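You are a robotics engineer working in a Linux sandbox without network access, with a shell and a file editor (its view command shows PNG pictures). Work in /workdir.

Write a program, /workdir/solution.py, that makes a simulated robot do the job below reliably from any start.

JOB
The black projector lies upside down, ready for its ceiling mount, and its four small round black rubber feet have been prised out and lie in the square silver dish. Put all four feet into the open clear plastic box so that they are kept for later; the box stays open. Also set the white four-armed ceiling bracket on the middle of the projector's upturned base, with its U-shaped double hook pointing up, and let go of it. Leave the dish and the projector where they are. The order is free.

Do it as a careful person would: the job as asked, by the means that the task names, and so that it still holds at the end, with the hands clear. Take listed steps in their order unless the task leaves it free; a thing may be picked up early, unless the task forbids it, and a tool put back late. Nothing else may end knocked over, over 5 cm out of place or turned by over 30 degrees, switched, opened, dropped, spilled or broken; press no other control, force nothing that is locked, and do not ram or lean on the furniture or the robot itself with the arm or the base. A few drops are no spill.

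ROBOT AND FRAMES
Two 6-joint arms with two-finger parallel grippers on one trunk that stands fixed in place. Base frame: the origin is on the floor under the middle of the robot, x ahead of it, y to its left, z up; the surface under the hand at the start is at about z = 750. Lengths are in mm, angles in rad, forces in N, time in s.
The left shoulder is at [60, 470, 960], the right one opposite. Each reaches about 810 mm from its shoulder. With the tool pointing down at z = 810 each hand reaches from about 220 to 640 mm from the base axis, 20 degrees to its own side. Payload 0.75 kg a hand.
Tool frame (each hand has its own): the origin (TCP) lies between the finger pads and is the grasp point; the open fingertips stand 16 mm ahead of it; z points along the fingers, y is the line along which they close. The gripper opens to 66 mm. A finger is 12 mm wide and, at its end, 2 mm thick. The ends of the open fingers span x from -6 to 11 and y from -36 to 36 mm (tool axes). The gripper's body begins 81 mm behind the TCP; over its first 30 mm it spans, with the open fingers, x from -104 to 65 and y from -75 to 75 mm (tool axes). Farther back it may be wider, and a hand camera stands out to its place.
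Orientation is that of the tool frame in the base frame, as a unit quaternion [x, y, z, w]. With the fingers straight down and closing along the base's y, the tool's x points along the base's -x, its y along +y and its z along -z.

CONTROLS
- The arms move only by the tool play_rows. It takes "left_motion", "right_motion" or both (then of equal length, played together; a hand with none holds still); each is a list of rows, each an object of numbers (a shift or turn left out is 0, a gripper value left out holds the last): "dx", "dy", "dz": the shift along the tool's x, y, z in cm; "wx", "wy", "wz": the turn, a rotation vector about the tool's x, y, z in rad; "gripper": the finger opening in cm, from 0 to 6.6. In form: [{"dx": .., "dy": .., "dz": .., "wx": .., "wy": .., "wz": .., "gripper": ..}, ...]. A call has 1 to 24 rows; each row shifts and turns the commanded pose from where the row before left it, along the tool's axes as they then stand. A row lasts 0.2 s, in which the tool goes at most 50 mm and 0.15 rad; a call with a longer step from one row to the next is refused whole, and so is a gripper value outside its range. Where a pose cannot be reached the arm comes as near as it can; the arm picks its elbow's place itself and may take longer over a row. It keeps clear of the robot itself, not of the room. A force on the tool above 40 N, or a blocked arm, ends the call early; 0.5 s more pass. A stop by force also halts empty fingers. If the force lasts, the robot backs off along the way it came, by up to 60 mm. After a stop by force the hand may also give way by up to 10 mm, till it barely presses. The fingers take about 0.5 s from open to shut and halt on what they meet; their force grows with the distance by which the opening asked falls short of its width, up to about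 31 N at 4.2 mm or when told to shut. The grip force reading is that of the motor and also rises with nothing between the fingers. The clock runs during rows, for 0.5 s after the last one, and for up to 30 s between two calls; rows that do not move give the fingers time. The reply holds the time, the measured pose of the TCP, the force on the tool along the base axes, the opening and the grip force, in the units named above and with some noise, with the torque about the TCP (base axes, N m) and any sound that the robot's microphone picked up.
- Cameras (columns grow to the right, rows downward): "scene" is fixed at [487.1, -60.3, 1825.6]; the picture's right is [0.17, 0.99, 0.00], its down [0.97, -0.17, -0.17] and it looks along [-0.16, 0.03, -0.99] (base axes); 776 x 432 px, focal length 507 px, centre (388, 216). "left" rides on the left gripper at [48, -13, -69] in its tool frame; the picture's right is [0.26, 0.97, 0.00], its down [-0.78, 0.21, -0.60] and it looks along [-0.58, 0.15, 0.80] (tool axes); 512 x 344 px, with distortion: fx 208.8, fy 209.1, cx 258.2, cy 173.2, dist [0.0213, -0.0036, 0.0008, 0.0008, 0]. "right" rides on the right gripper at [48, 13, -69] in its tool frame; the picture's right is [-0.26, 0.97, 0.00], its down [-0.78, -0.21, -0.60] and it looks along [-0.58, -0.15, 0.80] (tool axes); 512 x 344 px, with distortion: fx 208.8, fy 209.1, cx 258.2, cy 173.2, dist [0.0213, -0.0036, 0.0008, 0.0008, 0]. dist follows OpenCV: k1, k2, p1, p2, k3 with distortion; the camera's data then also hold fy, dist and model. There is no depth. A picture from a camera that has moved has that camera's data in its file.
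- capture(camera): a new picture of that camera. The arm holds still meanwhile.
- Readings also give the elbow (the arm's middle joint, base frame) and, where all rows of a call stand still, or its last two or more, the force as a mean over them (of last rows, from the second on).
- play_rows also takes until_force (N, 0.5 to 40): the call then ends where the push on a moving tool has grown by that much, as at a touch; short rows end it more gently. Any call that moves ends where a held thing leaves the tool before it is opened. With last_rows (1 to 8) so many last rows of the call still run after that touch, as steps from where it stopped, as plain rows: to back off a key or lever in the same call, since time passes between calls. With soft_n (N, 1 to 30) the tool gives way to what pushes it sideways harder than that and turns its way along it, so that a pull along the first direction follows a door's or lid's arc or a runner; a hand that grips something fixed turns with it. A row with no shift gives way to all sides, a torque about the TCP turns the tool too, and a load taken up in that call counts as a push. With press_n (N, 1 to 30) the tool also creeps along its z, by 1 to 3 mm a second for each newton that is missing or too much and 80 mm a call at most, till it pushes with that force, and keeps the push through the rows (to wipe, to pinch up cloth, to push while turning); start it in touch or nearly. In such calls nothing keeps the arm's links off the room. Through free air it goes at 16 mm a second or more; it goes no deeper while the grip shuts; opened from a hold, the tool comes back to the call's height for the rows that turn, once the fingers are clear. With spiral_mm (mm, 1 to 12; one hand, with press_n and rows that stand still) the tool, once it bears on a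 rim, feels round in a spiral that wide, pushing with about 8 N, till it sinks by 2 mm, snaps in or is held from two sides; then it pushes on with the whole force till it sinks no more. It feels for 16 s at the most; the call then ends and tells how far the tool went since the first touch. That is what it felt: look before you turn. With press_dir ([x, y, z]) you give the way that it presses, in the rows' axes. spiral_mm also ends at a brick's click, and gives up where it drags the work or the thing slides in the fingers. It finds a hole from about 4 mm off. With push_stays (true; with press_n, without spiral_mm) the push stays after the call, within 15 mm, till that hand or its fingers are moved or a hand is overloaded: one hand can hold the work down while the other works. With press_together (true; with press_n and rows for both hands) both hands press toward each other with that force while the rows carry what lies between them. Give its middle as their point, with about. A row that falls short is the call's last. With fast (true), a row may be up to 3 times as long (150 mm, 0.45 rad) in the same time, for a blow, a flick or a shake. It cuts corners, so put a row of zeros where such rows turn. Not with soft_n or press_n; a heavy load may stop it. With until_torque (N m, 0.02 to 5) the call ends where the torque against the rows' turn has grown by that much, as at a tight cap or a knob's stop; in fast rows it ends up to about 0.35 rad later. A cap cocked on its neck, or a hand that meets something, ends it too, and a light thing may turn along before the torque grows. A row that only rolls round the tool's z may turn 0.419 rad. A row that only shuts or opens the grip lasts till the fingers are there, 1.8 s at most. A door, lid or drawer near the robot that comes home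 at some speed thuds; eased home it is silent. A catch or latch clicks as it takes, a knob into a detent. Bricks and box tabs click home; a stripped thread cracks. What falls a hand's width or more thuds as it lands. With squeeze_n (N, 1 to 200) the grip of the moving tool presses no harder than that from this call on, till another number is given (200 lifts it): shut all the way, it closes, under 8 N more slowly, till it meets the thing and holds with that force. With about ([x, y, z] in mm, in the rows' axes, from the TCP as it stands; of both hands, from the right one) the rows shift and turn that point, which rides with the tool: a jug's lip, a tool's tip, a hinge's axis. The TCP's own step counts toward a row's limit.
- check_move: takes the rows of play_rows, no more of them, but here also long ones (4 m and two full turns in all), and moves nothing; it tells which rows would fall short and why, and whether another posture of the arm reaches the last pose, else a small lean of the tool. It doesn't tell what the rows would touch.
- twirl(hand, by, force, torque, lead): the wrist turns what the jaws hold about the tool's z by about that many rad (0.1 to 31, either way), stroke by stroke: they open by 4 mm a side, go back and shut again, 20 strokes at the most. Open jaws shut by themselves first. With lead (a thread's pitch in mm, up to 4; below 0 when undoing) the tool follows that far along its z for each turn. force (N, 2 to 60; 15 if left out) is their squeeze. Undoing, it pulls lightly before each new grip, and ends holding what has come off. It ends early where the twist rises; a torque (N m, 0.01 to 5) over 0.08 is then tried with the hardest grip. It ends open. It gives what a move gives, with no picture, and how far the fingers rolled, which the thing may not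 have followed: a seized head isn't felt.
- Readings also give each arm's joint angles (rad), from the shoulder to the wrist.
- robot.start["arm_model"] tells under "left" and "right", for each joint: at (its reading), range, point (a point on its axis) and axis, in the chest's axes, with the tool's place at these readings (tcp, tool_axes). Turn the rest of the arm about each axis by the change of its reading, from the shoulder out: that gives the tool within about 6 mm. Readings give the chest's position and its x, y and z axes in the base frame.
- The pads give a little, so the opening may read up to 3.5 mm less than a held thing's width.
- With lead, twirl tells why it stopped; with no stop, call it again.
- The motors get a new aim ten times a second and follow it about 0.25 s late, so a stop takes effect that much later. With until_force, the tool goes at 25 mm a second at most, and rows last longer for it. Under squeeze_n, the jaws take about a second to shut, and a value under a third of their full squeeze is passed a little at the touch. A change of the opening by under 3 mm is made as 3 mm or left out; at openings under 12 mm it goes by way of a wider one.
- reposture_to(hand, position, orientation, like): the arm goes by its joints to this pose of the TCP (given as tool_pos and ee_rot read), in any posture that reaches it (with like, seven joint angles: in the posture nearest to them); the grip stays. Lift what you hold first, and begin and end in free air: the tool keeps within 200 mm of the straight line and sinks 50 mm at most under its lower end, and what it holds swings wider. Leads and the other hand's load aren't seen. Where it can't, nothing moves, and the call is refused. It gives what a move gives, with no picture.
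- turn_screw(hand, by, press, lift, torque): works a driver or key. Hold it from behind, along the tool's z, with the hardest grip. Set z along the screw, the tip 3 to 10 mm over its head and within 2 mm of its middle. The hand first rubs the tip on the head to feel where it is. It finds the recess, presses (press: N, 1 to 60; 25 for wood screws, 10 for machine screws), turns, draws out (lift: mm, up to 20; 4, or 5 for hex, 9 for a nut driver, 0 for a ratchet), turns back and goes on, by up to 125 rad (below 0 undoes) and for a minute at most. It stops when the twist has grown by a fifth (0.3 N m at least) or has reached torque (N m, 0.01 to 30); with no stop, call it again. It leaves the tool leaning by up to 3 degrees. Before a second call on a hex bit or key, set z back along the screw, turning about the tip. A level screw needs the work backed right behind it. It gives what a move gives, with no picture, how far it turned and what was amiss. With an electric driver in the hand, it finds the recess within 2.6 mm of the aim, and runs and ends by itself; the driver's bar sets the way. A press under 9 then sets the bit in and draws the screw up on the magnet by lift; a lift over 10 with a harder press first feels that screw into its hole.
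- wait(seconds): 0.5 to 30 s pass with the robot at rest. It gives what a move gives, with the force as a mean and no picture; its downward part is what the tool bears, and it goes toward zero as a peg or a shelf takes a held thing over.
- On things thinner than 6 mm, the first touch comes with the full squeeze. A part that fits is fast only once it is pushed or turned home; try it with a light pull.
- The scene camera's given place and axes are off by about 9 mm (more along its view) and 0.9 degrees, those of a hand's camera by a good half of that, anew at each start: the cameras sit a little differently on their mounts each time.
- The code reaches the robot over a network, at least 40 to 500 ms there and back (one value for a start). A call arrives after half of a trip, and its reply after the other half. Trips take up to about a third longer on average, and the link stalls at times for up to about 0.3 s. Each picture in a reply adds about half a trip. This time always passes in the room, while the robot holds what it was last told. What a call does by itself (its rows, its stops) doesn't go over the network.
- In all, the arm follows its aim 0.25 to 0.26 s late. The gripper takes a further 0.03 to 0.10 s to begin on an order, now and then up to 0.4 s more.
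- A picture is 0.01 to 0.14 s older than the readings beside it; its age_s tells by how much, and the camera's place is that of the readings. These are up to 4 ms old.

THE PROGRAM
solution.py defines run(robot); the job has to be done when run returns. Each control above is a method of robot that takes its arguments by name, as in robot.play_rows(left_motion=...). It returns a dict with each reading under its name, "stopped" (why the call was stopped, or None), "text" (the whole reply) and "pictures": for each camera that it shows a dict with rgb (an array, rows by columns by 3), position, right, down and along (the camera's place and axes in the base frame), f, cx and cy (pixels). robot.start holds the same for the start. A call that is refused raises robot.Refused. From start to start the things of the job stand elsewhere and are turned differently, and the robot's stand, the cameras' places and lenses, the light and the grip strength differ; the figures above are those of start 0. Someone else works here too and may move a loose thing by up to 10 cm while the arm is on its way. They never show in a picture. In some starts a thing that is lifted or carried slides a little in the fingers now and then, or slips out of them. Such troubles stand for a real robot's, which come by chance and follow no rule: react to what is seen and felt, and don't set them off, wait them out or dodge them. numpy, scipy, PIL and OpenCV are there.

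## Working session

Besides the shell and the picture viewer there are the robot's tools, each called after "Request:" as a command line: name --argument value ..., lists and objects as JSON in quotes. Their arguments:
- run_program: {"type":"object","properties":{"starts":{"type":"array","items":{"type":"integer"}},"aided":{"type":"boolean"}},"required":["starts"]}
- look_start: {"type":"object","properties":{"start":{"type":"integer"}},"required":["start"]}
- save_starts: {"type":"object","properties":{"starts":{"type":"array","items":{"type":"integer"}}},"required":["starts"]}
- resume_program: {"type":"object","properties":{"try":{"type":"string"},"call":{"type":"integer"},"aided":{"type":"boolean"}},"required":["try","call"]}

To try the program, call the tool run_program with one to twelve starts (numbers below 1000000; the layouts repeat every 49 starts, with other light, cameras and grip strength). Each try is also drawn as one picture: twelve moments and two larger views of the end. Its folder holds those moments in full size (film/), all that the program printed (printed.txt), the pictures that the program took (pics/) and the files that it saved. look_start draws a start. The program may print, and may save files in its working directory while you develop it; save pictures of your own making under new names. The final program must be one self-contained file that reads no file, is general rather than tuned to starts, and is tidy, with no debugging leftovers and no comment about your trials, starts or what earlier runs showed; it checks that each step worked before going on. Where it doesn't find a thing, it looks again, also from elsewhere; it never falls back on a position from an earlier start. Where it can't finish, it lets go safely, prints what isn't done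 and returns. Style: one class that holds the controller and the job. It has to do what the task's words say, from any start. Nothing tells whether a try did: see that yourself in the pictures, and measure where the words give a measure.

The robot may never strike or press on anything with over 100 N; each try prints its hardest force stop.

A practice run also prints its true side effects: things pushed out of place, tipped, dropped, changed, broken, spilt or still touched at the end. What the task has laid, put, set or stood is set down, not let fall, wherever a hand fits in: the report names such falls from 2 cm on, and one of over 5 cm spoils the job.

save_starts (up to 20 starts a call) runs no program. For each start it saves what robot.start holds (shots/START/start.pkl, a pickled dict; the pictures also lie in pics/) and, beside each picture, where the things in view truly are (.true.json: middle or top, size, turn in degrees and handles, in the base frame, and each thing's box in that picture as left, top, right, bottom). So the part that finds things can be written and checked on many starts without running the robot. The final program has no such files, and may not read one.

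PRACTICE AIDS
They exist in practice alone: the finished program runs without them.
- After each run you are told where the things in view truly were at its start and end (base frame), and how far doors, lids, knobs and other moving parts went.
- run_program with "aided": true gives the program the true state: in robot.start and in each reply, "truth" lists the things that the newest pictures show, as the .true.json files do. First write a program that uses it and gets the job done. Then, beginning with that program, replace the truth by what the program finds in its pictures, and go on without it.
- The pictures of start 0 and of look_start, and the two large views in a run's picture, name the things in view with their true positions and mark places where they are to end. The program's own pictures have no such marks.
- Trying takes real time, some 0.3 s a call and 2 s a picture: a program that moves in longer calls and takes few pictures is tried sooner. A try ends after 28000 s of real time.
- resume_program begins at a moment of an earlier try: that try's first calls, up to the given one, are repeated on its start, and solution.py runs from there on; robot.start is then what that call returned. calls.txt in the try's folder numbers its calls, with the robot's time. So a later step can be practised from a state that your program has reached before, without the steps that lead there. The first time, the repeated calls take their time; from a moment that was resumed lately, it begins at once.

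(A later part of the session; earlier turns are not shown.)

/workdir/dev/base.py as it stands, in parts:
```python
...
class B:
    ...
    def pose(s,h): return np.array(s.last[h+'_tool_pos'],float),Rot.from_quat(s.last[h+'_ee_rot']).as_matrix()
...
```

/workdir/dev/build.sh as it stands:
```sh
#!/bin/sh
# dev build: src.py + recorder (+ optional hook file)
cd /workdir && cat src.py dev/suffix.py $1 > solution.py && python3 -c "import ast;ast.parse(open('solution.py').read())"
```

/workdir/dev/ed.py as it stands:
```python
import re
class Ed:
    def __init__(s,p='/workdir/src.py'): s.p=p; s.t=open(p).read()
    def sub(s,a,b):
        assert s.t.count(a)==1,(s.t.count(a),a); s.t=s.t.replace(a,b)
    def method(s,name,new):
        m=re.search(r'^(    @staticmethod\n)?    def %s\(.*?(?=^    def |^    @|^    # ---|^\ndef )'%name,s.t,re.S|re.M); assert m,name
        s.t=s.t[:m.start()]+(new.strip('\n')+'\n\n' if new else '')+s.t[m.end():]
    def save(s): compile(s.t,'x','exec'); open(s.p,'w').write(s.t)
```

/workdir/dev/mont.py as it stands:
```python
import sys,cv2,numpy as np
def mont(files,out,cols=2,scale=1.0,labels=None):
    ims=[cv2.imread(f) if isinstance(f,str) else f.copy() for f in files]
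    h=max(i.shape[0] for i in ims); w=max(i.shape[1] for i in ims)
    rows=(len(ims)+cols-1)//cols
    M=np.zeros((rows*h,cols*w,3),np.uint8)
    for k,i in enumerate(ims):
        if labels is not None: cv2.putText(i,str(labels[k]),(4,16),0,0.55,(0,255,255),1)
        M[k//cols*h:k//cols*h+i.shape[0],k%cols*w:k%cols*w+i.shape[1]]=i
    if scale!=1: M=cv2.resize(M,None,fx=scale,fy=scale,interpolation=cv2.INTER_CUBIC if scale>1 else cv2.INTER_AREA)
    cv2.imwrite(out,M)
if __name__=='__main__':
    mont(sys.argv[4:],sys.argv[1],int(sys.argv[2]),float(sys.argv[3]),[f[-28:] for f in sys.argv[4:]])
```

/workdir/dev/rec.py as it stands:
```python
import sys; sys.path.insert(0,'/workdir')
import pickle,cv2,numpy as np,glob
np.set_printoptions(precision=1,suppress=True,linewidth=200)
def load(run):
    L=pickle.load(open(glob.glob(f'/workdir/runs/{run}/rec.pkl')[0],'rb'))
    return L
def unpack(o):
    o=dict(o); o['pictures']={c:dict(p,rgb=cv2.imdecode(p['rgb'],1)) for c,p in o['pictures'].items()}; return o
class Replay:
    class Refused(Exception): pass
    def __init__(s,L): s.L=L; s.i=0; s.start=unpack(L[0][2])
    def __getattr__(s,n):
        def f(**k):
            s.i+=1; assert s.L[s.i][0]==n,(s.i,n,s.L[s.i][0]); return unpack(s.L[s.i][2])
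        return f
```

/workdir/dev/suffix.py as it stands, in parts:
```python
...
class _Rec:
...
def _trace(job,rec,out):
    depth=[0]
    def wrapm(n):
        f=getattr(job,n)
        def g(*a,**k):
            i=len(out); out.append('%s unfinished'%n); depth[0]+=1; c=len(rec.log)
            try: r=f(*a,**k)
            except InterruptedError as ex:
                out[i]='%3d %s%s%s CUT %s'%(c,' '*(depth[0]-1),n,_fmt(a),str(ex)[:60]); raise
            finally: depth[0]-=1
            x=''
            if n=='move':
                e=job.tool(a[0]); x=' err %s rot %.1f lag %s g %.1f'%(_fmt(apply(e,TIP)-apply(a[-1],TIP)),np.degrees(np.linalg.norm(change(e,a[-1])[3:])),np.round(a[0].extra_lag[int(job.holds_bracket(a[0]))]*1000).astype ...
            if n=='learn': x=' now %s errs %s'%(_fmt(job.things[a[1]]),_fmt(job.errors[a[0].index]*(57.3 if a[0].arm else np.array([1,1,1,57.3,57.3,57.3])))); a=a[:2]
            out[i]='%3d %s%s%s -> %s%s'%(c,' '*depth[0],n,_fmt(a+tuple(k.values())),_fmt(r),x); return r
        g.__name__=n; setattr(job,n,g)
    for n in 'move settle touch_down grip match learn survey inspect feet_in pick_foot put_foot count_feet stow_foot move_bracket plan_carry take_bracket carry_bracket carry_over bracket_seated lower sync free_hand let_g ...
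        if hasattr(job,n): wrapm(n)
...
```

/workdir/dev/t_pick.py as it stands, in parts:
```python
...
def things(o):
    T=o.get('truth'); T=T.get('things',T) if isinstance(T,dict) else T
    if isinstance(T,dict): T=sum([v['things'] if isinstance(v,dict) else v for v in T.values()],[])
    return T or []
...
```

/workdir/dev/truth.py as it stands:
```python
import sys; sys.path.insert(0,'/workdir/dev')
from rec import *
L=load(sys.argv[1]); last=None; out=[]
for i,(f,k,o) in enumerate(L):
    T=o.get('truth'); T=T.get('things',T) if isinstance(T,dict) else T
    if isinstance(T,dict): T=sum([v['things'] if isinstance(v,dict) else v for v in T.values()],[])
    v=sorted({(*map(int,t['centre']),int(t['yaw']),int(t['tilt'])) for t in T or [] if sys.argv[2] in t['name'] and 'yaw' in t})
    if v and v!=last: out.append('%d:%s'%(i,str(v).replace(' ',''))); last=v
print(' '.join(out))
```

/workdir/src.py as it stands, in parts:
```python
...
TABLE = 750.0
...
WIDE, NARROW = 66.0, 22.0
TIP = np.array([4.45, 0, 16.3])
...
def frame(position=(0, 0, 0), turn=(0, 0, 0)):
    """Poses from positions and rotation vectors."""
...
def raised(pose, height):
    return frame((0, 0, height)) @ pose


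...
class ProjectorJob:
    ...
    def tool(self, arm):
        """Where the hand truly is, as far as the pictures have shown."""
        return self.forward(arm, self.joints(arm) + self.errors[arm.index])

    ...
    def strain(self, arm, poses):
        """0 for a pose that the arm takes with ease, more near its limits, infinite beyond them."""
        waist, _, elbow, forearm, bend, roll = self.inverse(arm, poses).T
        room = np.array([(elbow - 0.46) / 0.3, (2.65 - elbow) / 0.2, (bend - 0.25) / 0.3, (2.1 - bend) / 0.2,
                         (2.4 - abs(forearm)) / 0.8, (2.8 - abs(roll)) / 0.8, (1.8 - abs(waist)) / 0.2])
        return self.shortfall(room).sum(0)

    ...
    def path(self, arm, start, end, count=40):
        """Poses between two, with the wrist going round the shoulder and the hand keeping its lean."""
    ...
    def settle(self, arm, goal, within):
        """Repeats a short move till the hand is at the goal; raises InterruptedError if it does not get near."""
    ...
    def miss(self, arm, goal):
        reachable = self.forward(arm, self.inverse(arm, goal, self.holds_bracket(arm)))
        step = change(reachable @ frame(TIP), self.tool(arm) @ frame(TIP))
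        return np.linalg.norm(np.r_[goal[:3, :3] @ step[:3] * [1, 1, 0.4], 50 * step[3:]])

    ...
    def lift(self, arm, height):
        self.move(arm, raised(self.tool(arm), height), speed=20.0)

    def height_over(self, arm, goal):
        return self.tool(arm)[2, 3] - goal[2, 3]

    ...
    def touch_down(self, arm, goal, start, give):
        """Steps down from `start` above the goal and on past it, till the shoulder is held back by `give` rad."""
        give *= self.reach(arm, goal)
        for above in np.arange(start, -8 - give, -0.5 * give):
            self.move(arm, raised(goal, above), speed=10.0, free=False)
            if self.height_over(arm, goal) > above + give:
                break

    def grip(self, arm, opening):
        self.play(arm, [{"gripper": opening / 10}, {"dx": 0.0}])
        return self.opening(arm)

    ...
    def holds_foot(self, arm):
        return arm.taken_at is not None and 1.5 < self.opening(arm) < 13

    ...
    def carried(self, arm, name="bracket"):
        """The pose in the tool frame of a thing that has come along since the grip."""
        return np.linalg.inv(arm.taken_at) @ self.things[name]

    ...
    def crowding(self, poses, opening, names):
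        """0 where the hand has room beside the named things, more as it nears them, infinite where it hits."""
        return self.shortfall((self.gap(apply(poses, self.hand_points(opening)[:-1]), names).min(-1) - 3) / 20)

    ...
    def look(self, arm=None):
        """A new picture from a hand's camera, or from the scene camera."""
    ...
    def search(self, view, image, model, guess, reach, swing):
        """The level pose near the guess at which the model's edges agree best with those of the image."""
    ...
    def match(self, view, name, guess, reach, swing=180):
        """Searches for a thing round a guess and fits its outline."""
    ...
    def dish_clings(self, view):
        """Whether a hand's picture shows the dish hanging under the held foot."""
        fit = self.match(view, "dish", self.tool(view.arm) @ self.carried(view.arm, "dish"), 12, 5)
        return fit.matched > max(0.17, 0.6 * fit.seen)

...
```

```bash
cd /workdir; export OMP_NUM_THREADS=1; cat dev/calls.py; python3 - <<'E'
import sys; sys.path.insert(0,'/workdir/dev')
from t_pick import *
import glob,os
for run in sorted(os.listdir('runs')):
    if run<'017' : continue
    L=load(run)
    for i,(f,k,o) in enumerate(L):
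        for h in ('left','right'):
            if f=='play_rows' and h+'_motion' in k and 30<o[h+'_grip_width']<45 and k[h+'_motion'][0].get('gripper')==0:
                j=i+1
                while j<len(L) and 'left_tool_pos' in L[j][2] and L[j][2][h+'_tool_pos'][2]<o[h+'_tool_pos'][2]+15 and not L[j][2].get('stopped'): j+=1
                p=L[j-1][2]; n=L[j][2]
                print(run,j,h[0],np.round(np.delete(p[h+'_joint angles'],2),2),len(L[j][1][h+'_motion']),np.round(n[h+'_ft_force']),round(np.linalg.norm(n[h+'_ft_force'])),round(n[h+'_tool_pos'][2]-p[h+'_tool_pos'][2]),'STOP' if n.get('stopped') else '')
L=load('022_start20')
for i in range(25,125):
    T=things(L[i][2]); 
    if L[i][0]=='capture': print(i,L[i][1]['camera'],[(t['centre'],t['tilt']) for t in T if ('rubber' in t['name'] and t['centre'][1]>-200) or 'dish' in t['name']])
E
```

```text
import sys; sys.path.insert(0,'/workdir/dev')
from rec import *
from src import *
L=load(sys.argv[1]); J=ProjectorJob(Replay(L))
for i in range(int(sys.argv[2]),min(len(L),int(sys.argv[3]))):
    f,k,o=L[i]
    if f=='capture': continue
    h=k.get('hand') or ('left' if 'left_motion' in k else 'right'); a=J.arms[h=='left']; J.reading=o; q=J.joints(a)
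    print(i,f[:4],h[0],len(k.get(h+'_motion',[])),np.round(o[h+'_tool_pos']).astype(int),'F',np.round(o[h+'_ft_force']).astype(int),'T',np.round(o[h+'_wrist_torque'],1),'el %.2f b %.2f'%(q[2],q[4]),o[h+'_grip_width'],(o['stopped'] or '')[10:45])
017_start14 101 r [ 0.4  0.7  1.4  0.7  0.7 -1.4] 16 [ 6.  2. -6.] 9 53 
017_start14 130 l [ 0.9  0.9  1.3  0.6  0.3 -0.8] 24 [  1.   0. -15.] 15 150 
017_start4 120 r [ 0.5  0.7  1.4  0.4  0.7 -1. ] 20 [ 8.  5. -2.] 10 128 
017_start4 149 l [ 1.1  0.8  1.4 -0.6  0.4  0.8] 24 [  1.  -2. -13.] 13 153 
017_start7 107 r [ 0.4  0.8  1.3  0.3  0.8 -0.9] 23 [ 3.  3. -6.] 7 149 
017_start7 139 l [ 1.   0.9  1.3  1.6  0.3 -1.8] 24 [ -1.  -1. -15.] 15 140 
018_start19 123 r [ 0.5  0.8  1.4  1.3  0.5 -1.7] 23 [-3. -1. -5.] 6 93 
018_start19 150 l [ 0.9  0.7  1.4  0.1  0.6 -0.2] 21 [ 4. -5. -3.] 7 151 
018_start27 112 r [ 0.4  0.8  1.5  1.6  0.6 -1.9] 24 [  0.   1. -15.] 15 128 
018_start27 142 l [ 0.9  0.7  1.3  0.1  0.7 -0.3] 23 [ 10. -13.  -0.] 16 152 
018_start31 126 r [ 0.3  0.7  1.5  0.8  0.7 -1.4] 15 [-0. -1. -6.] 6 55 
018_start31 151 l [ 0.8  0.9  1.1  0.4  0.8 -0.9] 24 [ 7. -7. -1.] 10 7 STOP
018_start31 170 l [ 0.8  0.9  1.1  0.4  0.8 -0.9] 23 [-11.  11.  -8.] 18 152 
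018_start4 390 r [ 0.5  0.7  1.4  0.5  0.6 -1.1] 17 [ 3.  2. -6.] 7 56 
018_start4 418 l [ 1.   0.8  1.3  0.2  0.6 -0.3] 24 [ 0. -2. -7.] 8 154 
018_start9 135 r [ 0.6  0.7  1.3  0.2  0.8 -0.8] 20 [-4. -2. -7.] 8 147 
018_start9 166 l [ 1.3  0.8  1.2 -0.6  1.1  1.8] 22 [ -4.  14. -10.] 18 148 
022_start11 100 r [ 0.4  0.8  1.4  0.7  0.7 -1.3] 17 [ 2.  1. -6.] 7 55 
022_start11 124 l [ 0.8  0.8  1.3  0.9  0.4 -1.2] 24 [ -1.   1. -15.] 15 149 
022_start13 102 r [ 0.3  0.9  1.3  1.2  0.7 -1.7] 24 [  1.   1. -14.] 14 152 
022_start13 131 l [ 1.2  1.   1.1 -0.9  1.1  1.9] 24 [  0.   1. -14.] 14 148 
022_start17 114 r [ 0.5  0.8  1.3  0.6  0.7 -1.1] 24 [-3. -2. -9.] 10 150 
022_start17 139 r [ 0.9  0.8  1.1  0.1  1.1 -1. ] 21 [ 0. -1. -8.] 8 146 
022_start17 167 l [ 0.9  0.9  1.   0.2  0.9 -0.8] 24 [  9. -14.  -2.] 17 149 
022_start20 166 r [ 0.5  0.8  1.4  0.9  0.6 -1.6] 24 [ -1.   1. -15.] 15 150 
022_start20 198 l [ 1.2  0.9  1.3 -1.4  0.5  1.8] 24 [-3.  5. -0.] 6 8 STOP
022_start20 218 l [ 1.2  0.9  1.3 -1.4  0.5  1.9] 24 [  1.  -1. -14.] 14 141 
022_start4 119 r [ 0.5  0.7  1.4  0.4  0.7 -0.9] 23 [ 1.  2. -5.] 6 124 
022_start4 146 l [ 1.1  0.8  1.4 -0.7  0.5  1. ] 24 [  1.  -2. -12.] 13 152 
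022_start9 104 r [ 0.6  0.7  1.4  0.2  0.8 -0.8] 20 [-7. -4. -9.] 12 145 
022_start9 131 l [ 1.3  0.9  1.2 -0.6  1.2  1.8] 24 [  5. -19.  -1.] 20 147 
28 right [([312.0, -32.0, 756.0], 0), ([312.0, -68.0, 756.0], 0), ([348.0, -32.0, 756.0], 0), ([330.0, -50.0, 756.0], 0)]
30 right [([312.0, -32.0, 756.0], 0), ([312.0, -68.0, 756.0], 0), ([348.0, -32.0, 756.0], 0), ([330.0, -50.0, 756.0], 0)]
40 right [([313.0, -31.0, 756.0], 0), ([312.0, -67.0, 756.0], 0), ([331.0, -49.0, 756.0], 0)]
46 right [([313.0, -31.0, 756.0], 0), ([312.0, -67.0, 756.0], 0), ([350.0, -33.0, 757.0], 0), ([331.0, -49.0, 756.0], 0)]
48 right [([313.0, -31.0, 756.0], 0), ([312.0, -67.0, 756.0], 0), ([350.0, -33.0, 757.0], 0), ([331.0, -49.0, 756.0], 0)]
58 right [([313.0, -31.0, 756.0], 0), ([313.0, -67.0, 756.0], 0), ([331.0, -49.0, 756.0], 0)]
64 right [([313.0, -31.0, 756.0], 0), ([313.0, -67.0, 756.0], 0), ([351.0, -34.0, 757.0], 0), ([331.0, -49.0, 756.0], 0)]
66 right [([313.0, -31.0, 756.0], 0), ([313.0, -67.0, 756.0], 0), ([351.0, -34.0, 757.0], 0), ([331.0, -49.0, 756.0], 0)]
77 right [([312.0, -31.0, 756.0], 0), ([312.0, -67.0, 756.0], 0), ([330.0, -49.0, 756.0], 0)]
85 right [([312.0, -31.0, 756.0], 0), ([312.0, -67.0, 756.0], 0), ([330.0, -49.0, 756.0], 0)]
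87 right [([312.0, -31.0, 756.0], 0), ([312.0, -67.0, 756.0], 0), ([330.0, -49.0, 756.0], 0)]
98 right [([347.0, -359.0, 844.0], 2)]
99 scene [([347.0, -359.0, 844.0], 2)]
101 right [([370.0, -366.0, 844.0], 1)]
103 scene [([233.0, -639.0, 1048.0], 1)]
105 right [([332.0, -339.0, 846.0], 3)]
107 scene [([233.0, -638.0, 1048.0], 1)]
114 right [([306.0, -30.0, 756.0], 0), ([308.0, -66.0, 756.0], 0), ([326.0, -48.0, 756.0], 0)]
116 right [([306.0, -30.0, 756.0], 0), ([308.0, -66.0, 756.0], 0), ([326.0, -48.0, 756.0], 0)]
```

```bash
cd /workdir; export OMP_NUM_THREADS=1; python3 - <<'E'
import sys; sys.path.insert(0,'/workdir/dev')
from t_pick import *
import os,collections
C=collections.Counter()
for run in sorted(os.listdir('runs')):
    if run<'017' : continue
    L=load(run); base=set(L[0][2])|{'stopped','text','pictures','truth'}
    for i,(f,k,o) in enumerate(L):
        for key in set(o)-base:
            C[key]+=1
            if 'force' not in key and C[key]<12: print(run,i,key,str(o[key])[:100])
print(C)
L=load('022_start20'); print(L[95][2]['text'][:900])
E
python3 dev/calls.py 022_start20 86 98; cat dev/pics.py
```

```text
017_start14 2 right joints allow a turn about the tool's z of [3.316, -2.793]
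017_start14 4 left joints allow a turn about the tool's z of [2.793, -3.316]
017_start14 5 taken 
017_start14 6 right joints allow a turn about the tool's z of [2.967, -2.967]
017_start14 7 taken 
017_start14 8 right joints allow a turn about the tool's z of [2.618, -3.316]
017_start14 9 taken 
017_start14 10 right joints allow a turn about the tool's z of [2.618, -3.316]
017_start14 11 right joints allow a turn about the tool's z of [2.618, -3.316]
017_start14 12 right joints allow a turn about the tool's z of [2.618, -3.316]
017_start14 13 right joints allow a turn about the tool's z of [2.618, -3.316]
017_start14 14 right joints allow a turn about the tool's z of [2.618, -3.316]
017_start14 15 right joints allow a turn about the tool's z of [2.618, -3.316]
017_start14 16 right joints allow a turn about the tool's z of [2.618, -3.316]
017_start14 17 right joints allow a turn about the tool's z of [2.618, -3.316]
017_start14 19 taken 
017_start14 27 taken 
017_start14 29 taken 
017_start14 38 taken 
017_start14 47 taken 
017_start14 49 taken 
017_start14 61 taken 
017_start14 69 taken 
017_start14 120 left joints allow a turn about the tool's z of [2.793, -3.142]
017_start14 122 left joints allow a turn about the tool's z of [2.443, -3.665]
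017_start14 123 left joints allow a turn about the tool's z of [2.443, -3.665]
017_start14 124 left joints allow a turn about the tool's z of [2.443, -3.665]
017_start14 126 left joints allow a turn about the tool's z of [2.269, -3.665]
017_start14 127 left joints allow a turn about the tool's z of [2.269, -3.84]
017_start14 128 left joints allow a turn about the tool's z of [2.269, -3.84]
017_start14 129 left joints allow a turn about the tool's z of [2.269, -3.84]
017_start14 130 left joints allow a turn about the tool's z of [2.618, -3.491]
017_start14 131 left joints allow a turn about the tool's z of [2.618, -3.491]
018_start31 151 stopped in row 11 (left hand) the force on the tool passed its limit at 40 N (the readings are from after the stop); the commanded
018_start31 151 stops so far 1, the hardest at 40 N
018_start31 152 stops so far 1, the hardest at 40 N
018_start31 153 stops so far 1, the hardest at 40 N
018_start31 154 stops so far 1, the hardest at 40 N
018_start31 155 stops so far 1, the hardest at 40 N
018_start31 156 stops so far 1, the hardest at 40 N
018_start31 157 stops so far 1, the hardest at 40 N
018_start31 158 stops so far 1, the hardest at 40 N
018_start31 159 stops so far 1, the hardest at 40 N
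018_start31 160 stops so far 1, the hardest at 40 N
018_start31 162 stops so far 1, the hardest at 40 N
022_start20 198 stopped in row 10 (left hand) the force on the tool passed its limit at 40 N (the readings are from after the stop); the commanded
Counter({"right joints allow a turn about the tool's z of": 2661, 'taken': 690, "left joints allow a turn about the tool's z of": 341, 'left_mean force': 341, 'right_mean force': 341, 'stops so far': 61, 'stopped in row 11 (left hand)': 1, 'stopped in row 10 (left hand)': 1})
t: 183.8
left_tool_pos: [263.9, 611.3, 1067.0]
left_ee_rot: [-0.173, 0.985, 0.001, 0.001]
left_ft_force: [-0.4, 0.8, -0.1]
left_wrist_torque: [0.03, -0.03, 0.0]
left_grip_width: 65.9
left_gripper_force: 0.2
left_joint angles: [-0.606, -0.368, 0.0, 1.922, 0.0, 1.587, -0.258]
left_elbow: [17.0, 440.0, 1261.0]
right_tool_pos: [317.5, -22.7, 772.1]
right_ee_rot: [0.753, -0.645, 0.124, -0.051]
right_ft_force: [0.3, 1.3, -0.2]
right_wrist_torque: [0.38, 0.07, 0.05]
right_grip_width: 8.9
right_gripper_force: 32.6
right_joint angles: [1.15, 0.796, 0.0, 1.349, -0.321, 0.993, -0.4]
right_elbow: [164.1, -236.1, 1127.0]
right joints allow a turn about the tool's z of: [3.316, -2.618]
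chest position: [-0.2, 0.0, 959.8]
chest axes: [[1.0, 0.0, 0.0], [0.0, 1.0, 0.0], [0.0, 0.0, 1.0]]
86 play r 10 [322 -28 784] F [-1 -2 -3] T [ 0.3 -0.  -0. ] el 1.03 b 1.16 21.9 
88 play r 5 [320 -28 775] F [ 3  4 -1] T [-0.2  0.1 -0. ] el 1.05 b 1.13 21.9 
89 play r 6 [319 -29 765] F [ 0  0 -1] T [ 0.   0.1 -0.1] el 1.05 b 1.11 21.9 
90 play r 5 [319 -29 766] F [-2 -6  0] T [0. 0. 0.] el 1.05 b 1.11 21.9 
91 play r 5 [319 -28 765] F [-4 -8  0] T [ 0.4 -0.2  0.1] el 1.05 b 1.10 21.9 
92 play r 5 [319 -28 767] F [ 7 12 -2] T [-0.4  0.1 -0. ] el 1.05 b 1.11 21.9 
93 play r 5 [319 -30 766] F [-2 -7 -1] T [ 0.  0. -0.] el 1.06 b 1.11 21.9 
94 play r 2 [319 -29 766] F [-3 -8  0] T [0.2 0.  0. ] el 1.06 b 1.11 8.9 
95 play r 8 [318 -23 772] F [0 1 0] T [0.4 0.1 0. ] el 1.15 b 0.99 8.9 
96 play r 5 [317 -24 786] F [ 0  4 -2] T [-0.5  0.1 -0.1] el 1.15 b 1.03 8.9 
97 play r 17 [ 365 -338  858] F [-2 -1 -3] T [ 0.1 -0.2  0.1] el 1.89 b 0.95 8.9 
import sys; sys.path.insert(0,'/workdir/dev')
from rec import *
from mont import mont
ims=[];lab=[]
crop=sys.argv[1]=='c'
for spec in sys.argv[2:]:
    run,idx=spec.split(':'); L=load(run)
    for i in map(int,idx.split(',')):
        f,k,o=L[i]; im=np.ascontiguousarray(unpack(o)['pictures'][k['camera']]['rgb'][...,::-1])
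        ims.append(np.ascontiguousarray(im[10:250,120:400]) if crop else im); lab.append('%s:%d'%(run,i))
mont(ims,'/tmp/m.png',3,1.5 if crop else 0.9,lab)
```

```bash
cd /workdir; cat dev/h_stick2.py; cat runs/020_start25/printed.txt | cut -c1-200 | head -50;  cat runs/021_start25/printed.txt | cut -c1-200 | head -70
```

```text
def _things(o):
    T=o.get('truth'); T=T.get('things',T) if isinstance(T,dict) else T
    if isinstance(T,dict): T=sum([v['things'] if isinstance(v,dict) else v for v in T.values()],[])
    return T or []
def _hook(J):
    def go():
        J.find(*BLOCKS); arm=J.arms[0]; log=open('exp.txt','w')
        v=J.inspect(arm,'dish',(-10,0,100),opening=WIDE); d=J.things['dish'][:3,3]
        def state(foot):
            T=_things(J.reading); D=np.array([t['centre'] for t in T if 'dish' in t['name']][0]); F=min([t for t in T if 'rubber' in t['name']],key=lambda t:np.linalg.norm(t['centre'][:2]-foot[:2]))
            return D[2]>758,'[d%d,%d,%d f%d,%d,%d t%d]'%(*(D-[330,-50,756]),*(F['centre']-D),F['tilt'])
        def find(foot):
            g=J.hand_pose(foot,45,0,0)
            J.move(arm,raised(J.tool(arm),10),raised(g,22),opening=NARROW); v=J.look(arm); J.observe(v,'dish'); foot=J.loose_feet(v,foot,60)[0]
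            return foot,J.hand_pose(foot,45,0,0)
        feet=J.loose_feet(v,d,60)
        for n,(off,give,shut) in enumerate([(12,.006,0),(12,.006,1),(9,.006,0),(15,.006,1),(12,.02,0),(9,.015,1),(8,.015,0),(15,.015,0)]):
            foot,g=find(feet[n%4]); p=g@frame((0,off,0)); J.settle(arm,raised(p,12),1.2); J.touch_down(arm,raised(p,4),give); s='poke %d %g %d h%.1f '%(off,give,shut,J.height_over(arm,p))+state(foot)[1]
            if shut: J.grip(arm,0); s+=state(foot)[1]
            foot,g=find(foot); feet[n%4]=foot; J.settle(arm,raised(g,9),1.4); J.touch_down(arm,g,0.006); at=J.tool(arm); s+=' w%.1f'%J.grip(arm,0)
            for turn in [(0,0,0.4),(0.12,0,0),(0,0.2,0),(-0.25,0,0),None]:
                J.lift(arm,10); up,t=state(foot); s+=' '+('LIFT' if up else 'ok')+t
                J.lower(arm,raised(at,0 if up else 3))
                if not up or not turn: break
                J.move(arm,at@frame(TIP,turn)@frame(-TIP),speed=10.,free=False); s+=' T'+state(foot)[1]; J.move(arm,at,speed=10.,free=False)
            J.grip(arm,NARROW); print(s,file=log,flush=True)
    J.run=go
Traceback (most recent call last):
  File "solution.py", line 1109, in run
    try: _hook(job); job.run()
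                     ~~~~~~~^^
  File "solution.py", line 1127, in go
    J.move(arm,raised(J.tool(arm),10),raised(g,22),opening=NARROW); v=J.look(arm); J.observe(v,'dish'); foot=J.loose_feet(v,foot,60)[0]
                                                                                                             ~~~~~~~~~~~~~~~~~~~~~~~^^^
IndexError: list index out of range

calls 366 seated False cpu 11 feet 0
lution.py", line 1132, in go
    foot,g=find(feet[n%4]); p=g@frame((0,off,0)); J.settle(arm,raised(p,12),1.2); J.touch_down(arm,raised(p,4),give); s='poke %d %g %d h%.1f '%(off,give,shut,J.height_over(arm,p))+state(foot)[1]
           ~~~~^^^^^^^^^^^
  File "solution.py", line 1128, in find
    J.move(arm,raised(J.tool(arm),10),raised(g,22),opening=NARROW); v=J.look(arm); J.observe(v,'dish'); foot=J.loose_feet(v,foot,60)[0]
                                                                                                             ~~~~~~~~~~~~~~~~~~~~~~~^^^
IndexError: list index out of range

calls 101 seated False cpu 6 feet 0
```

```bash
cd /workdir; cat runs/020_start25/exp.txt runs/021_start25/exp.txt | cut -c1-330; sed -n 5,40p dev/h_stick.py
```

```text
(17,15) y0 op7 fl0.8 w9.3 f12 z0/11;
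(17,18) y0 op0 fl1.1 w9.0 f32 z0/9;
(20,16) y0 op5.5 fl1.9 w9.0 f20 z0/11;
(13,21) y90 op7 fl1.6 w9.3 f11 z0/12;
(22,17) y90 op0 fl1.6 w9.0 f32 z0/9;
(27,19) y90 op5.5 fl2.1 w9.3 f15 z0/12;
(21,12) y0 op7 fl1.9 w9.3 f10 z0/10;
(22,12) y0 op0 fl1.6 w9.0 f33 z0/13;
(22,11) y0 op5.5 fl1.6 w9.0 f18 z0/13;
(22,18) y90 op7 fl3.0 w9.3 f10 z0/9;
(20,-16) y90 op0 fl0.9 w9.0 f33 z0/10;
(23,16) y90 op5.5 fl1.7 w5.8 f0 z0/0;
(24,16) y0 op7 fl1.8 w10.6 f10 z0/19;
(19,21) y0 op0 fl1.8 w9.9 f32 z0/16;
(23,22) y0 op5.5 fl1.8 w10.2 f16 z0/8;
(15,18) y90 op7 fl1.5 w9.6 f19 z0/13;
(23,24) y90 op0 fl0.9 w9.3 f33 z0/13;
(-24,18) y90 op5.5 fl2.0 w9.3 f14 z0/11;
(25,8) y0 op7 fl9.8 w6.4 f0 z0/1;
(25,0) y0 op0 fl2.2 w9.0 f33 z0/9;
(23,3) y0 op5.5 fl1.6 w9.3 f16 z0/17;
(-23,-23) y90 op7 fl0.9 w9.3 f9 z0/10;
(5,-1) y90 op0 fl7.5 w0.0 f24 z0/1;
(5,-1) y90 op5.5 fl2.2 w9.0 f22 z12/12 LIFT;
poke 12 0.006 0 h7.5 [d0,0,0 f18,18,0 t0] w9.0 LIFT[d-1,0,9 f19,18,0 t0] T[d-5,7,0 f24,10,1 t1] LIFT[d1,1,9 f18,18,1 t1] T[d0,-1,0 f18,19,2 t7] ok[d0,-1,0 f17,19,13 t0]
poke 12 0.006 1 h6.9 [d0,-1,0 f18,-18,0 t1][d-5,5,0 f18,-18,0 t1] w9.0 ok[d0,3,0 f-23,-13,12 t0]
poke 9 0.006 0 h6.4 [d0,4,0 f-18,18,0 t5] w9.0 LIFT[d2,4,9 f-19,19,1 t0] T[d-8,-4,0 f-10,25,1 t0] LIFT[d1,3,9 f-19,19,1 t0] T[d1,3,0 f-20,19,1 t7] ok[d1,3,0 f-18,20,12 t0]
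def _hook(J):
    def go():
        J.find(*BLOCKS); arm=J.arms[0]; log=open('exp.txt','w')
        v=J.inspect(arm,'dish',(-10,0,100),opening=WIDE); d=J.things['dish'][:3,3]
        foot=J.loose_feet(v,d+[20,20,0],60)[0]
        trials=[(p,yaw,op) for p in [(18,18),(22,17),(19,23),(25,8),(8,8),(24,24)] for yaw in (0,90) for op in (7,0,5.5)]
        for (p,yaw,op),nx in zip(trials,trials[1:]+trials[:1]):
            g=J.hand_pose(foot,yaw,0,0)
            J.move(arm,raised(J.tool(arm),10),raised(g,22),opening=NARROW); v=J.look(arm); J.observe(v,'dish'); foot=J.loose_feet(v,foot,60)[0]
            g=J.hand_pose(foot,yaw,0,0); J.settle(arm,raised(g,6.5),1.6); J.touch_down(arm,g,0.006); h=J.height_over(arm,g)
            at=J.tool(arm); w=J.grip(arm,op); gf=J.reading['right_gripper_force']; J.lift(arm,10); T=_things(J.reading)
            D=np.array([t['centre'] for t in T if 'dish' in t['name']][0]); F=min([t['centre'] for t in T if 'rubber' in t['name']],key=lambda c:np.linalg.norm(c[:2]-foot[:2]))
            print('(%d,%d) y%d op%g fl%.1f w%.1f f%d z%d/%d%s;'%(*(F-D)[:2],yaw,op,h,w,gf,D[2]-756,F[2]-756,' LIFT' if D[2]>758 else ''),file=log,flush=True)
            sh=np.r_[np.array(nx[0])-(F-D)[:2],0]*(F[2]>759)
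            J.settle(arm,frame(sh)@raised(at,6),1.5); J.lower(arm,frame(sh)@raised(at,0.5)); J.grip(arm,NARROW); foot=foot+sh
    J.run=go
```

```bash
cd /workdir; export OMP_NUM_THREADS=1; grep -h " carry_bracket" runs/01[78]_*/trace.txt runs/022*/trace.txt | sed 's/hold<[^>]* t/t/; s/ slid.*>))//' | cut -c1-70 | tr '\n' ';'; echo; python3 dev/calls.py 018_start31 149 153; python3 dev/calls.py 018_start31 168 175;  python3 dev/calls.py 022_start20 196 200; python3 dev/calls.py 022_start20 216 223; grep -E "^(151|170|17[12])" runs/018_start31/trace.txt | grep move | cut -c1-220;  grep -E "^(218|220)" runs/022_start20/trace.txt | grep move | cut -c1-220
```

```text
101  carry_bracket(leg(R t35.0> -> None;130  carry_bracket(leg(L t45.0> -> None;120  carry_bracket(leg(R t25.0> -> None;149  carry_bracket(leg(L t40.0> -> None;107  carry_bracket(leg(R t20.0> -> None;139  carry_bracket(leg(L t55.0> -> None;123  carry_bracket(leg(R t50.0> -> None;150  carry_bracket(leg(L t25.0> -> None;112  carry_bracket(leg(R t55.0> -> None;142  carry_bracket(leg(L t20.0> -> None;126  carry_bracket(leg(R t35.0> -> None;151  carry_bracket(leg(L t30.0> CUT stopped in row 11 (left hand): the;170  carry_bracket(leg(L t30.0> -> None;390  carry_bracket(leg(R t30.0> -> None;418  carry_bracket(leg(L t30.0> -> None;135  carry_bracket(leg(R t15.0> -> None;166  carry_bracket(leg(L t35.0> -> None;100  carry_bracket(leg(R t35.0> -> None;124  carry_bracket(leg(L t45.0> -> None;102  carry_bracket(leg(R t50.0> -> None;131  carry_bracket(leg(L t50.0> -> None;114  carry_bracket(leg(R t30.0> -> None;139  carry_bracket(leg(R t5.0> -> None;167  carry_bracket(leg(L t20.0> -> None;166  carry_bracket(leg(R t45.0> -> None;198  carry_bracket(leg(L t55.0> CUT stopped in row 10 (left hand): the;218  carry_bracket(leg(L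 t55.0> -> None;119  carry_bracket(leg(R t25.0> -> None;146  carry_bracket(leg(L t40.0> -> None;104  carry_bracket(leg(R t15.0> -> None;131  carry_bracket(leg(L t35.0> -> None;
149 play l 7 [447 -26 807] F [ 6 -5 -1] T [ 0.3  0.2 -0.1] el 0.89 b 0.78 66.0 
150 play l 2 [447 -26 807] F [ 4 -5  0] T [ 0.2 -0.1  0. ] el 0.89 b 0.78 37.7 
151 play l 24 [443 -19 814] F [ 7 -7 -1] T [ 0.2  0.1 -0.1] el 0.86 b 0.86 37.7  row 11 (left hand): the force on t
152 repo l 0 [442 -18 809] F [-4  2  4] T [-0.1 -0.4  0.2] el 0.87 b 0.86 37.5 
168 play l 7 [443 -21 806] F [ 6 -5 -1] T [ 0.2  0.2 -0.1] el 0.94 b 0.75 65.5 
169 play l 2 [444 -21 806] F [ 6 -8 -1] T [ 0.4  0.2 -0.2] el 0.94 b 0.75 37.7 
170 play l 23 [445 -21 959] F [-11  11  -8] T [-0.2 -0.1  0.1] el 0.72 b 1.10 37.7 
171 play l 24 [568 122 959] F [ 23 -17  -5] T [-0.3 -0.2 -0.1] el 0.89 b 0.94 37.7 
172 play l 14 [591 200 957] F [ 1 -1 -5] T [0.1 0.  0. ] el 0.95 b 1.00 37.7 
174 play l 9 [591 200 943] F [ 5 -3 -5] T [0.  0.2 0.1] el 0.98 b 0.97 37.7 
196 play l 7 [405 -90 809] F [ 4 -9 -4] T [-0.1  0.2 -0.1] el 1.08 b 0.52 65.9 
197 play l 2 [405 -91 809] F [  4 -14  -1] T [0.1 0.1 0.2] el 1.08 b 0.52 37.8 
198 play l 24 [403 -87 817] F [-3  5  0] T [ 0.1 -0.2  0.2] el 1.09 b 0.52 37.8  row 10 (left hand): the force on t
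199 repo l 0 [402 -85 810] F [ 1 -3  2] T [-0.2 -0.1 -0.1] el 1.09 b 0.52 37.8 
216 play l 7 [403 -88 808] F [-1  0 -2] T [ 0.2 -0.2  0.3] el 1.09 b 0.52 65.7 
217 play l 2 [403 -88 808] F [ 1 -2  0] T [-0.   0.1 -0.1] el 1.09 b 0.52 37.8 
218 play l 24 [403 -87 949] F [  1  -1 -14] T [-0.2 -0.  -0.3] el 1.05 b 0.63 37.8 
219 play l 6 [403 -87 960] F [-1  5 -6] T [-0.1  0.1  0. ] el 1.03 b 0.65 37.8 
220 play l 24 [487 149 952] F [ 19  -8 -10] T [ 0.  -0.2  0.4] el 1.46 b 0.90 37.8 
221 play l 11 [438 267 949] F [-1 -1 -7] T [ 0.3 -0.3  0.3] el 1.58 b 1.31 37.8 
151    move(L, <449.1 -27.2 959.9 y-83.3 t30.3>) CUT stopped in row 11 (left hand): the force on the tool passed 
170    move(L, <446.3 -22.4 959.0 y-82.6 t30.2>) -> None err [-0.3, 1.9, 4.2] rot 0.5 lag [[0, 4, 0, -1, -1, -1], [0, 1, 0, -4, -4, 0]] g 37.7
171    move(L, <592.0 200.1 959.0 y2.1 t30.0>) -> None err [-1.3, 0.0, 0.2] rot 0.5 lag [[0, 6, 0, 0, -1, -1], [-1, 2, -2, 0, -5, 0]] g 37.7
218    move(L, <416.2 -76.6 957.0 y-28.2 t54.9>) -> None err [-1.7, 1.1, 3.0] rot 0.7 lag [[0, 6, -5, 3, 1, 1], [0, 2, -2, 1, 2, 3]] g 37.8
220    move(L, <439.4 272.9 957.0 y-98.9 t55.0>) -> None err [1.1, 2.1, -4.4] rot 1.1 lag [[0, 2, -4, 0, 1, 0], [0, 0, 2, -8, 3, 0]] g 37.8
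```

```bash
cd /workdir; cat > /tmp/e.py <<'E'
import sys; sys.path.insert(0,'dev')
from ed import Ed
e=Ed()
e.sub('''        """Comes down over a foot till a close look finds it under the fingers, and grips it; tells whether it is held."""''',
'''        """Comes down over a foot till a close look finds it under the fingers; tells whether it was then lifted."""''')
e.sub('''        self.lift(arm, 15)
        return self.holds_foot(arm)
''','''        return any(self.holds_foot(arm) and self.peel(arm, push) for push in (1, 3, 5))
''')
e.method('pinch','''
    def pinch(self, arm, grasp):
        """Feels for the floor, eases the fingertips off it and shuts them."""
        self.settle(arm, raised(grasp, 10), 1.6)
        self.touch_down(arm, grasp, 0.5, 0.006)
        floor = raised(grasp, self.height_over(arm, grasp))
        for above in (0.8, 0.0, -0.6, -1.2):
            self.move(arm, raised(floor, above), speed=10.0, free=False)
            if self.height_over(arm, floor) < 1.2:
                break
        if self.miss(arm, grasp) < 4.5:
            arm.taken_at = self.tool(arm)
            self.grip(arm, 0)

    def peel(self, arm, push):
        """Tips the held foot against the dish, to which rubber can cling, and lifts it; tells whether it came alone."""
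        tipped = raised(arm.taken_at, -push) @ frame(TIP, [(0.16, 0, 0), (-0.16, 0, 0)]) @ frame(-TIP)
        cost = self.strain(arm, tipped) + self.crowding(tipped, NARROW, ("box", "bracket", "projector"))
        self.move(arm, raised(arm.taken_at, -push), tipped[cost.argmin()], speed=12.0, free=False)
        self.move(arm, raised(self.tool(arm), 10), raised(arm.taken_at, 30), speed=20.0)
        view = self.look(arm)
        lying, hanging = self.things["dish"], self.tool(arm) @ self.carried(arm, "dish")
        fit = max((self.match(view, "dish", guess, 9, 5) for guess in (lying, hanging)), key=lambda fit: fit.matched)
        return self.holds_foot(arm) and (fit.matched < 0.25 or fit.pose[2, 3] < TABLE + 18)
''')
e.method('dish_clings','')
e.sub(" or self.dish_clings(view):",":")
e.save()
E
python3 /tmp/e.py; sed -i 's/ find pinch/ find pinch peel/' dev/suffix.py
cat > dev/h_cling.py <<'E'
def _hook(J):
    pinch,peel,move=J.pinch,J.peel,J.move
    def p2(arm,g):
        p=g@frame((0,11,0)); J.settle(arm,raised(p,12),1.2); J.touch_down(arm,raised(p,5),1,.006); J.lift(arm,8); pinch(arm,g)
    def peel2(arm,push):
        if push==1 and J.feet_in_box%2==0:
            def once(*a,**k): J.move=move
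            J.move=once
        return peel(arm,push)
    J.pinch=p2; J.peel=peel2
    def mb(): return True
    J.move_bracket=mb
E
sh dev/build.sh dev/h_cling.py
```

```text
(no output)
```

Request:
run_program --starts '[20,53]' --aided true

```text
start 20: the program ran to its end; ended at 246 s after 139 calls; force stops 0; side effects: none; picture: runs/023_start20/film.png
truly, at the start (base frame, mm): rubber foot middle [312.0, -32.0, 756.0], turned -90.0 degrees; food box middle [365.0, -328.0, 780.0], turned -69.0 degrees; rubber foot middle [312.0, -68.0, 756.0], turned -90.0 degrees; rubber foot middle [348.0, -32.0, 756.0], turned -90.0 degrees; rubber foot middle [348.0, -68.0, 756.0], turned -90.0 degrees; ceiling bracket middle [560.0, -150.0, 775.0], turned -90.0 degrees; projector middle [421.0, 249.0, 810.0], turned -32.0 degrees; screw dish middle [330.0, -50.0, 756.0], turned -90.0 degrees; tilt foot middle [383.0, 159.0, 857.0], turned -32.0 degrees; lens cap middle [407.0, 74.0, 822.0], turned -32.0 degrees; focus ring middle [412.0, 82.0, 822.0], turned to 20.0 degrees (shut 0.0, open 120.0); second bracket arm middle [544.0, -67.0, 767.0], slid to -0.0 (shut -48.0, open 22.0); first bracket arm middle [481.0, -135.0, 767.0], slid to 0.0 (shut -46.0, open 24.0); dust filter middle [317.0, 349.0, 817.0], turned -32.0 degrees; second arm pivot middle [557.0, -90.0, 774.0], turned to 0.0 degrees (shut -60.0, open 40.0); first arm pivot middle [502.0, -147.0, 774.0], turned to 0.0 degrees (shut -60.0, open 40.0)
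truly, at the end (base frame, mm): rubber foot middle [370.0, -338.0, 757.0], turned 155.0 degrees; food box middle [365.0, -328.0, 780.0], turned -69.0 degrees; rubber foot middle [354.0, -326.0, 757.0], turned -110.0 degrees; rubber foot middle [364.0, -357.0, 757.0], turned -78.0 degrees; rubber foot middle [357.0, -307.0, 757.0], turned -123.0 degrees; ceiling bracket middle [560.0, -150.0, 775.0], turned -90.0 degrees; projector middle [421.0, 249.0, 810.0], turned -32.0 degrees; screw dish middle [336.0, -47.0, 756.0], turned -88.0 degrees; lid middle [380.0, -600.0, 763.0], turned -90.0 degrees; dust filter middle [317.0, 349.0, 817.0], turned -32.0 degrees
truly, parts that move: focus ring turns from 0 (shut) to 120 (open) degrees: 20 at the start, 20 to 20 on the way, 20 at the end; second bracket arm slides from -48 (shut) to 22 (open) mm: -0 at the start, -0 to -0 on the way, -0 at the end; first bracket arm slides from -46 (shut) to 24 (open) mm: 0 at the start, 0 to 0 on the way, 0 at the end; second arm pivot turns from -60 (shut) to 40 (open) degrees: 0 at the start, 0 to 0 on the way, 0 at the end; first arm pivot turns from -60 (shut) to 40 (open) degrees: 0 at the start, 0 to 0 on the way, 0 at the end; bracket yoke turns from 0 (shut) to 360 (open) degrees: 0 at the start, 0 to 0 on the way, 0 at the end; fourth arm pivot turns from -60 (shut) to 40 (open) degrees: -0 at the start, -0 to -0 on the way, -0 at the end; fourth bracket arm slides from -48 (shut) to 22 (open) mm: 0 at the start, 0 to 0 on the way, 0 at the end
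stow_foot was cut short: stopped in row 6 (right hand): the held thing left the tool; the commanded pose is now the measured one
Not done: the bracket was not seen on the middle of the projector.
calls 140 seated False cpu 5 feet 4

start 53: the program ran to its end; ended at 365 s after 193 calls; force stops 0; side effects: none; picture: runs/023_start53/film.png
truly, at the start (base frame, mm): rubber foot middle [312.0, 18.0, 756.0], turned -90.0 degrees; food box middle [307.0, -223.0, 780.0], turned 163.0 degrees; rubber foot middle [312.0, -18.0, 756.0], turned -90.0 degrees; rubber foot middle [348.0, 18.0, 756.0], turned -90.0 degrees; rubber foot middle [348.0, -18.0, 756.0], turned -90.0 degrees; ceiling bracket middle [560.0, -100.0, 775.0], turned -90.0 degrees; projector middle [340.0, 236.0, 810.0], turned -90.0 degrees; screw dish middle [330.0, 0.0, 756.0], turned -90.0 degrees; tilt foot middle [244.0, 220.0, 857.0], turned -90.0 degrees; focus ring middle [195.0, 154.0, 822.0], turned to 20.0 degrees (shut 0.0, open 120.0); lens cap middle [185.0, 154.0, 822.0], turned -90.0 degrees; lid middle [380.0, -550.0, 763.0], turned -90.0 degrees; dust filter middle [369.0, 379.0, 817.0], turned -90.0 degrees; video lead plug middle [620.0, -520.0, 755.0], turned 0.0 degrees; second bracket arm middle [544.0, -17.0, 767.0], slid to -0.0 (shut -48.0, open 22.0); first bracket arm middle [481.0, -85.0, 767.0], slid to 0.0 (shut -46.0, open 24.0)
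truly, at the end (base frame, mm): rubber foot middle [299.0, -227.0, 757.0], turned -30.0 degrees; food box middle [307.0, -223.0, 780.0], turned 163.0 degrees; rubber foot middle [315.0, -224.0, 757.0], turned -22.0 degrees; rubber foot middle [327.0, -239.0, 757.0], turned -78.0 degrees; rubber foot middle [286.0, -214.0, 757.0], turned -30.0 degrees; ceiling bracket middle [560.0, -100.0, 775.0], turned -90.0 degrees; projector middle [341.0, 238.0, 810.0], turned -90.0 degrees; screw dish middle [342.0, 8.0, 756.0], turned -97.0 degrees; lid middle [380.0, -550.0, 763.0], turned -90.0 degrees; dust filter middle [369.0, 380.0, 817.0], turned -90.0 degrees; tilt foot middle [245.0, 222.0, 857.0], turned -90.0 degrees
truly, parts that move: focus ring turns from 0 (shut) to 120 (open) degrees: 20 at the start, 20 to 20 on the way, 20 at the end; second bracket arm slides from -48 (shut) to 22 (open) mm: -0 at the start, -0 to -0 on the way, -0 at the end; first bracket arm slides from -46 (shut) to 24 (open) mm: 0 at the start, 0 to 0 on the way, 0 at the end; second arm pivot turns from -60 (shut) to 40 (open) degrees: 0 at the start, 0 to 0 on the way, 0 at the end; bracket yoke turns from 0 (shut) to 360 (open) degrees: 0 at the start, 0 to 0 on the way, 0 at the end; fourth arm pivot turns from -60 (shut) to 40 (open) degrees: -0 at the start, -0 to -0 on the way, -0 at the end; first arm pivot turns from -60 (shut) to 40 (open) degrees: 0 at the start, 0 to 0 on the way, 0 at the end; fourth bracket arm slides from -48 (shut) to 22 (open) mm: 0 at the start, 0 to 0 on the way, 0 at the end
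Not done: the bracket was not seen on the middle of the projector.
calls 194 seated False cpu 8 feet 4
```

```bash
cd /workdir; export OMP_NUM_THREADS=1; cat > dev/t_cling.py <<'E'
import sys; sys.path.insert(0,'/workdir/dev')
from t_pick import *
for run in sys.argv[1:]:
    L=load(run); print(run,end='')
    for l in open(f'/workdir/runs/{run}/trace.txt'):
        if re.search(r' peel\(',l): print('\n',' '.join(l.split())[:40],end=' ')
        m=re.match(r'\s*(\d+) +match\(view., dish.*, 9, 5\) -> fit\(<\S+ \S+ (\S+) .*> (\S+)\)',l)
        if m: print('| z',m[2],m[3],'true',[t['centre'][2]-6 for t in things(L[int(m[1])-1][2]) if 'dish' in t['name']],end=' ')
    print()
E
python3 dev/t_cling.py 023_start20 023_start53; python3 dev/truth.py 023_start53 projector
```

```text
023_start20
 24 peel(R, 1) CUT stopped in row 6 (righ 
 44 peel(R, 1) -> True | z 749.8 0.54/0.68 true [750.0] | z 780.4 0.25/0.60 true [750.0] 
 70 peel(R, 1) -> True | z 748.8 0.46/0.62 true [750.0] | z 779.7 0.25/0.50 true [750.0] 
 99 peel(R, 1) -> True | z 749.7 0.57/0.65 true [750.0] | z 781.6 0.27/0.58 true [750.0] 
 126 peel(R, 1) -> True | z 749.2 0.50/0.50 true [750.0] | z 779.1 0.29/0.38 true [750.0] 
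023_start53
 38 peel(R, 1) -> False | z 750.0 0.18/0.51 true [778.0] | z 779.4 0.31/0.43 true [778.0] 
 40 peel(R, 3) -> True | z 750.9 0.49/0.49 true [750.0] | z 779.4 0.06/0.46 true [750.0] 
 68 peel(R, 1) -> True | z 751.1 0.33/0.38 true [778.0] | z 779.8 0.30/0.30 true [778.0] 
 104 peel(R, 1) -> True | z 750.6 0.37/0.37 true [750.0] | z 779.6 0.00/0.31 true [750.0] 
 134 peel(R, 1) -> False | z 750.4 0.35/0.45 true [778.0] | z 779.4 0.42/0.42 true [778.0] 
 136 peel(R, 3) -> True | z 750.4 0.49/0.49 true [750.0] | z 778.0 0.25/0.45 true [750.0] 
 180 peel(R, 1) -> True | z 750.1 0.49/0.49 true [750.0] | z 778.4 0.07/0.44 true [750.0] 
0:[(340,236,810,-90,0)] 151:[(340,237,810,-90,0)] 156:[(341,238,810,-90,0)]
```

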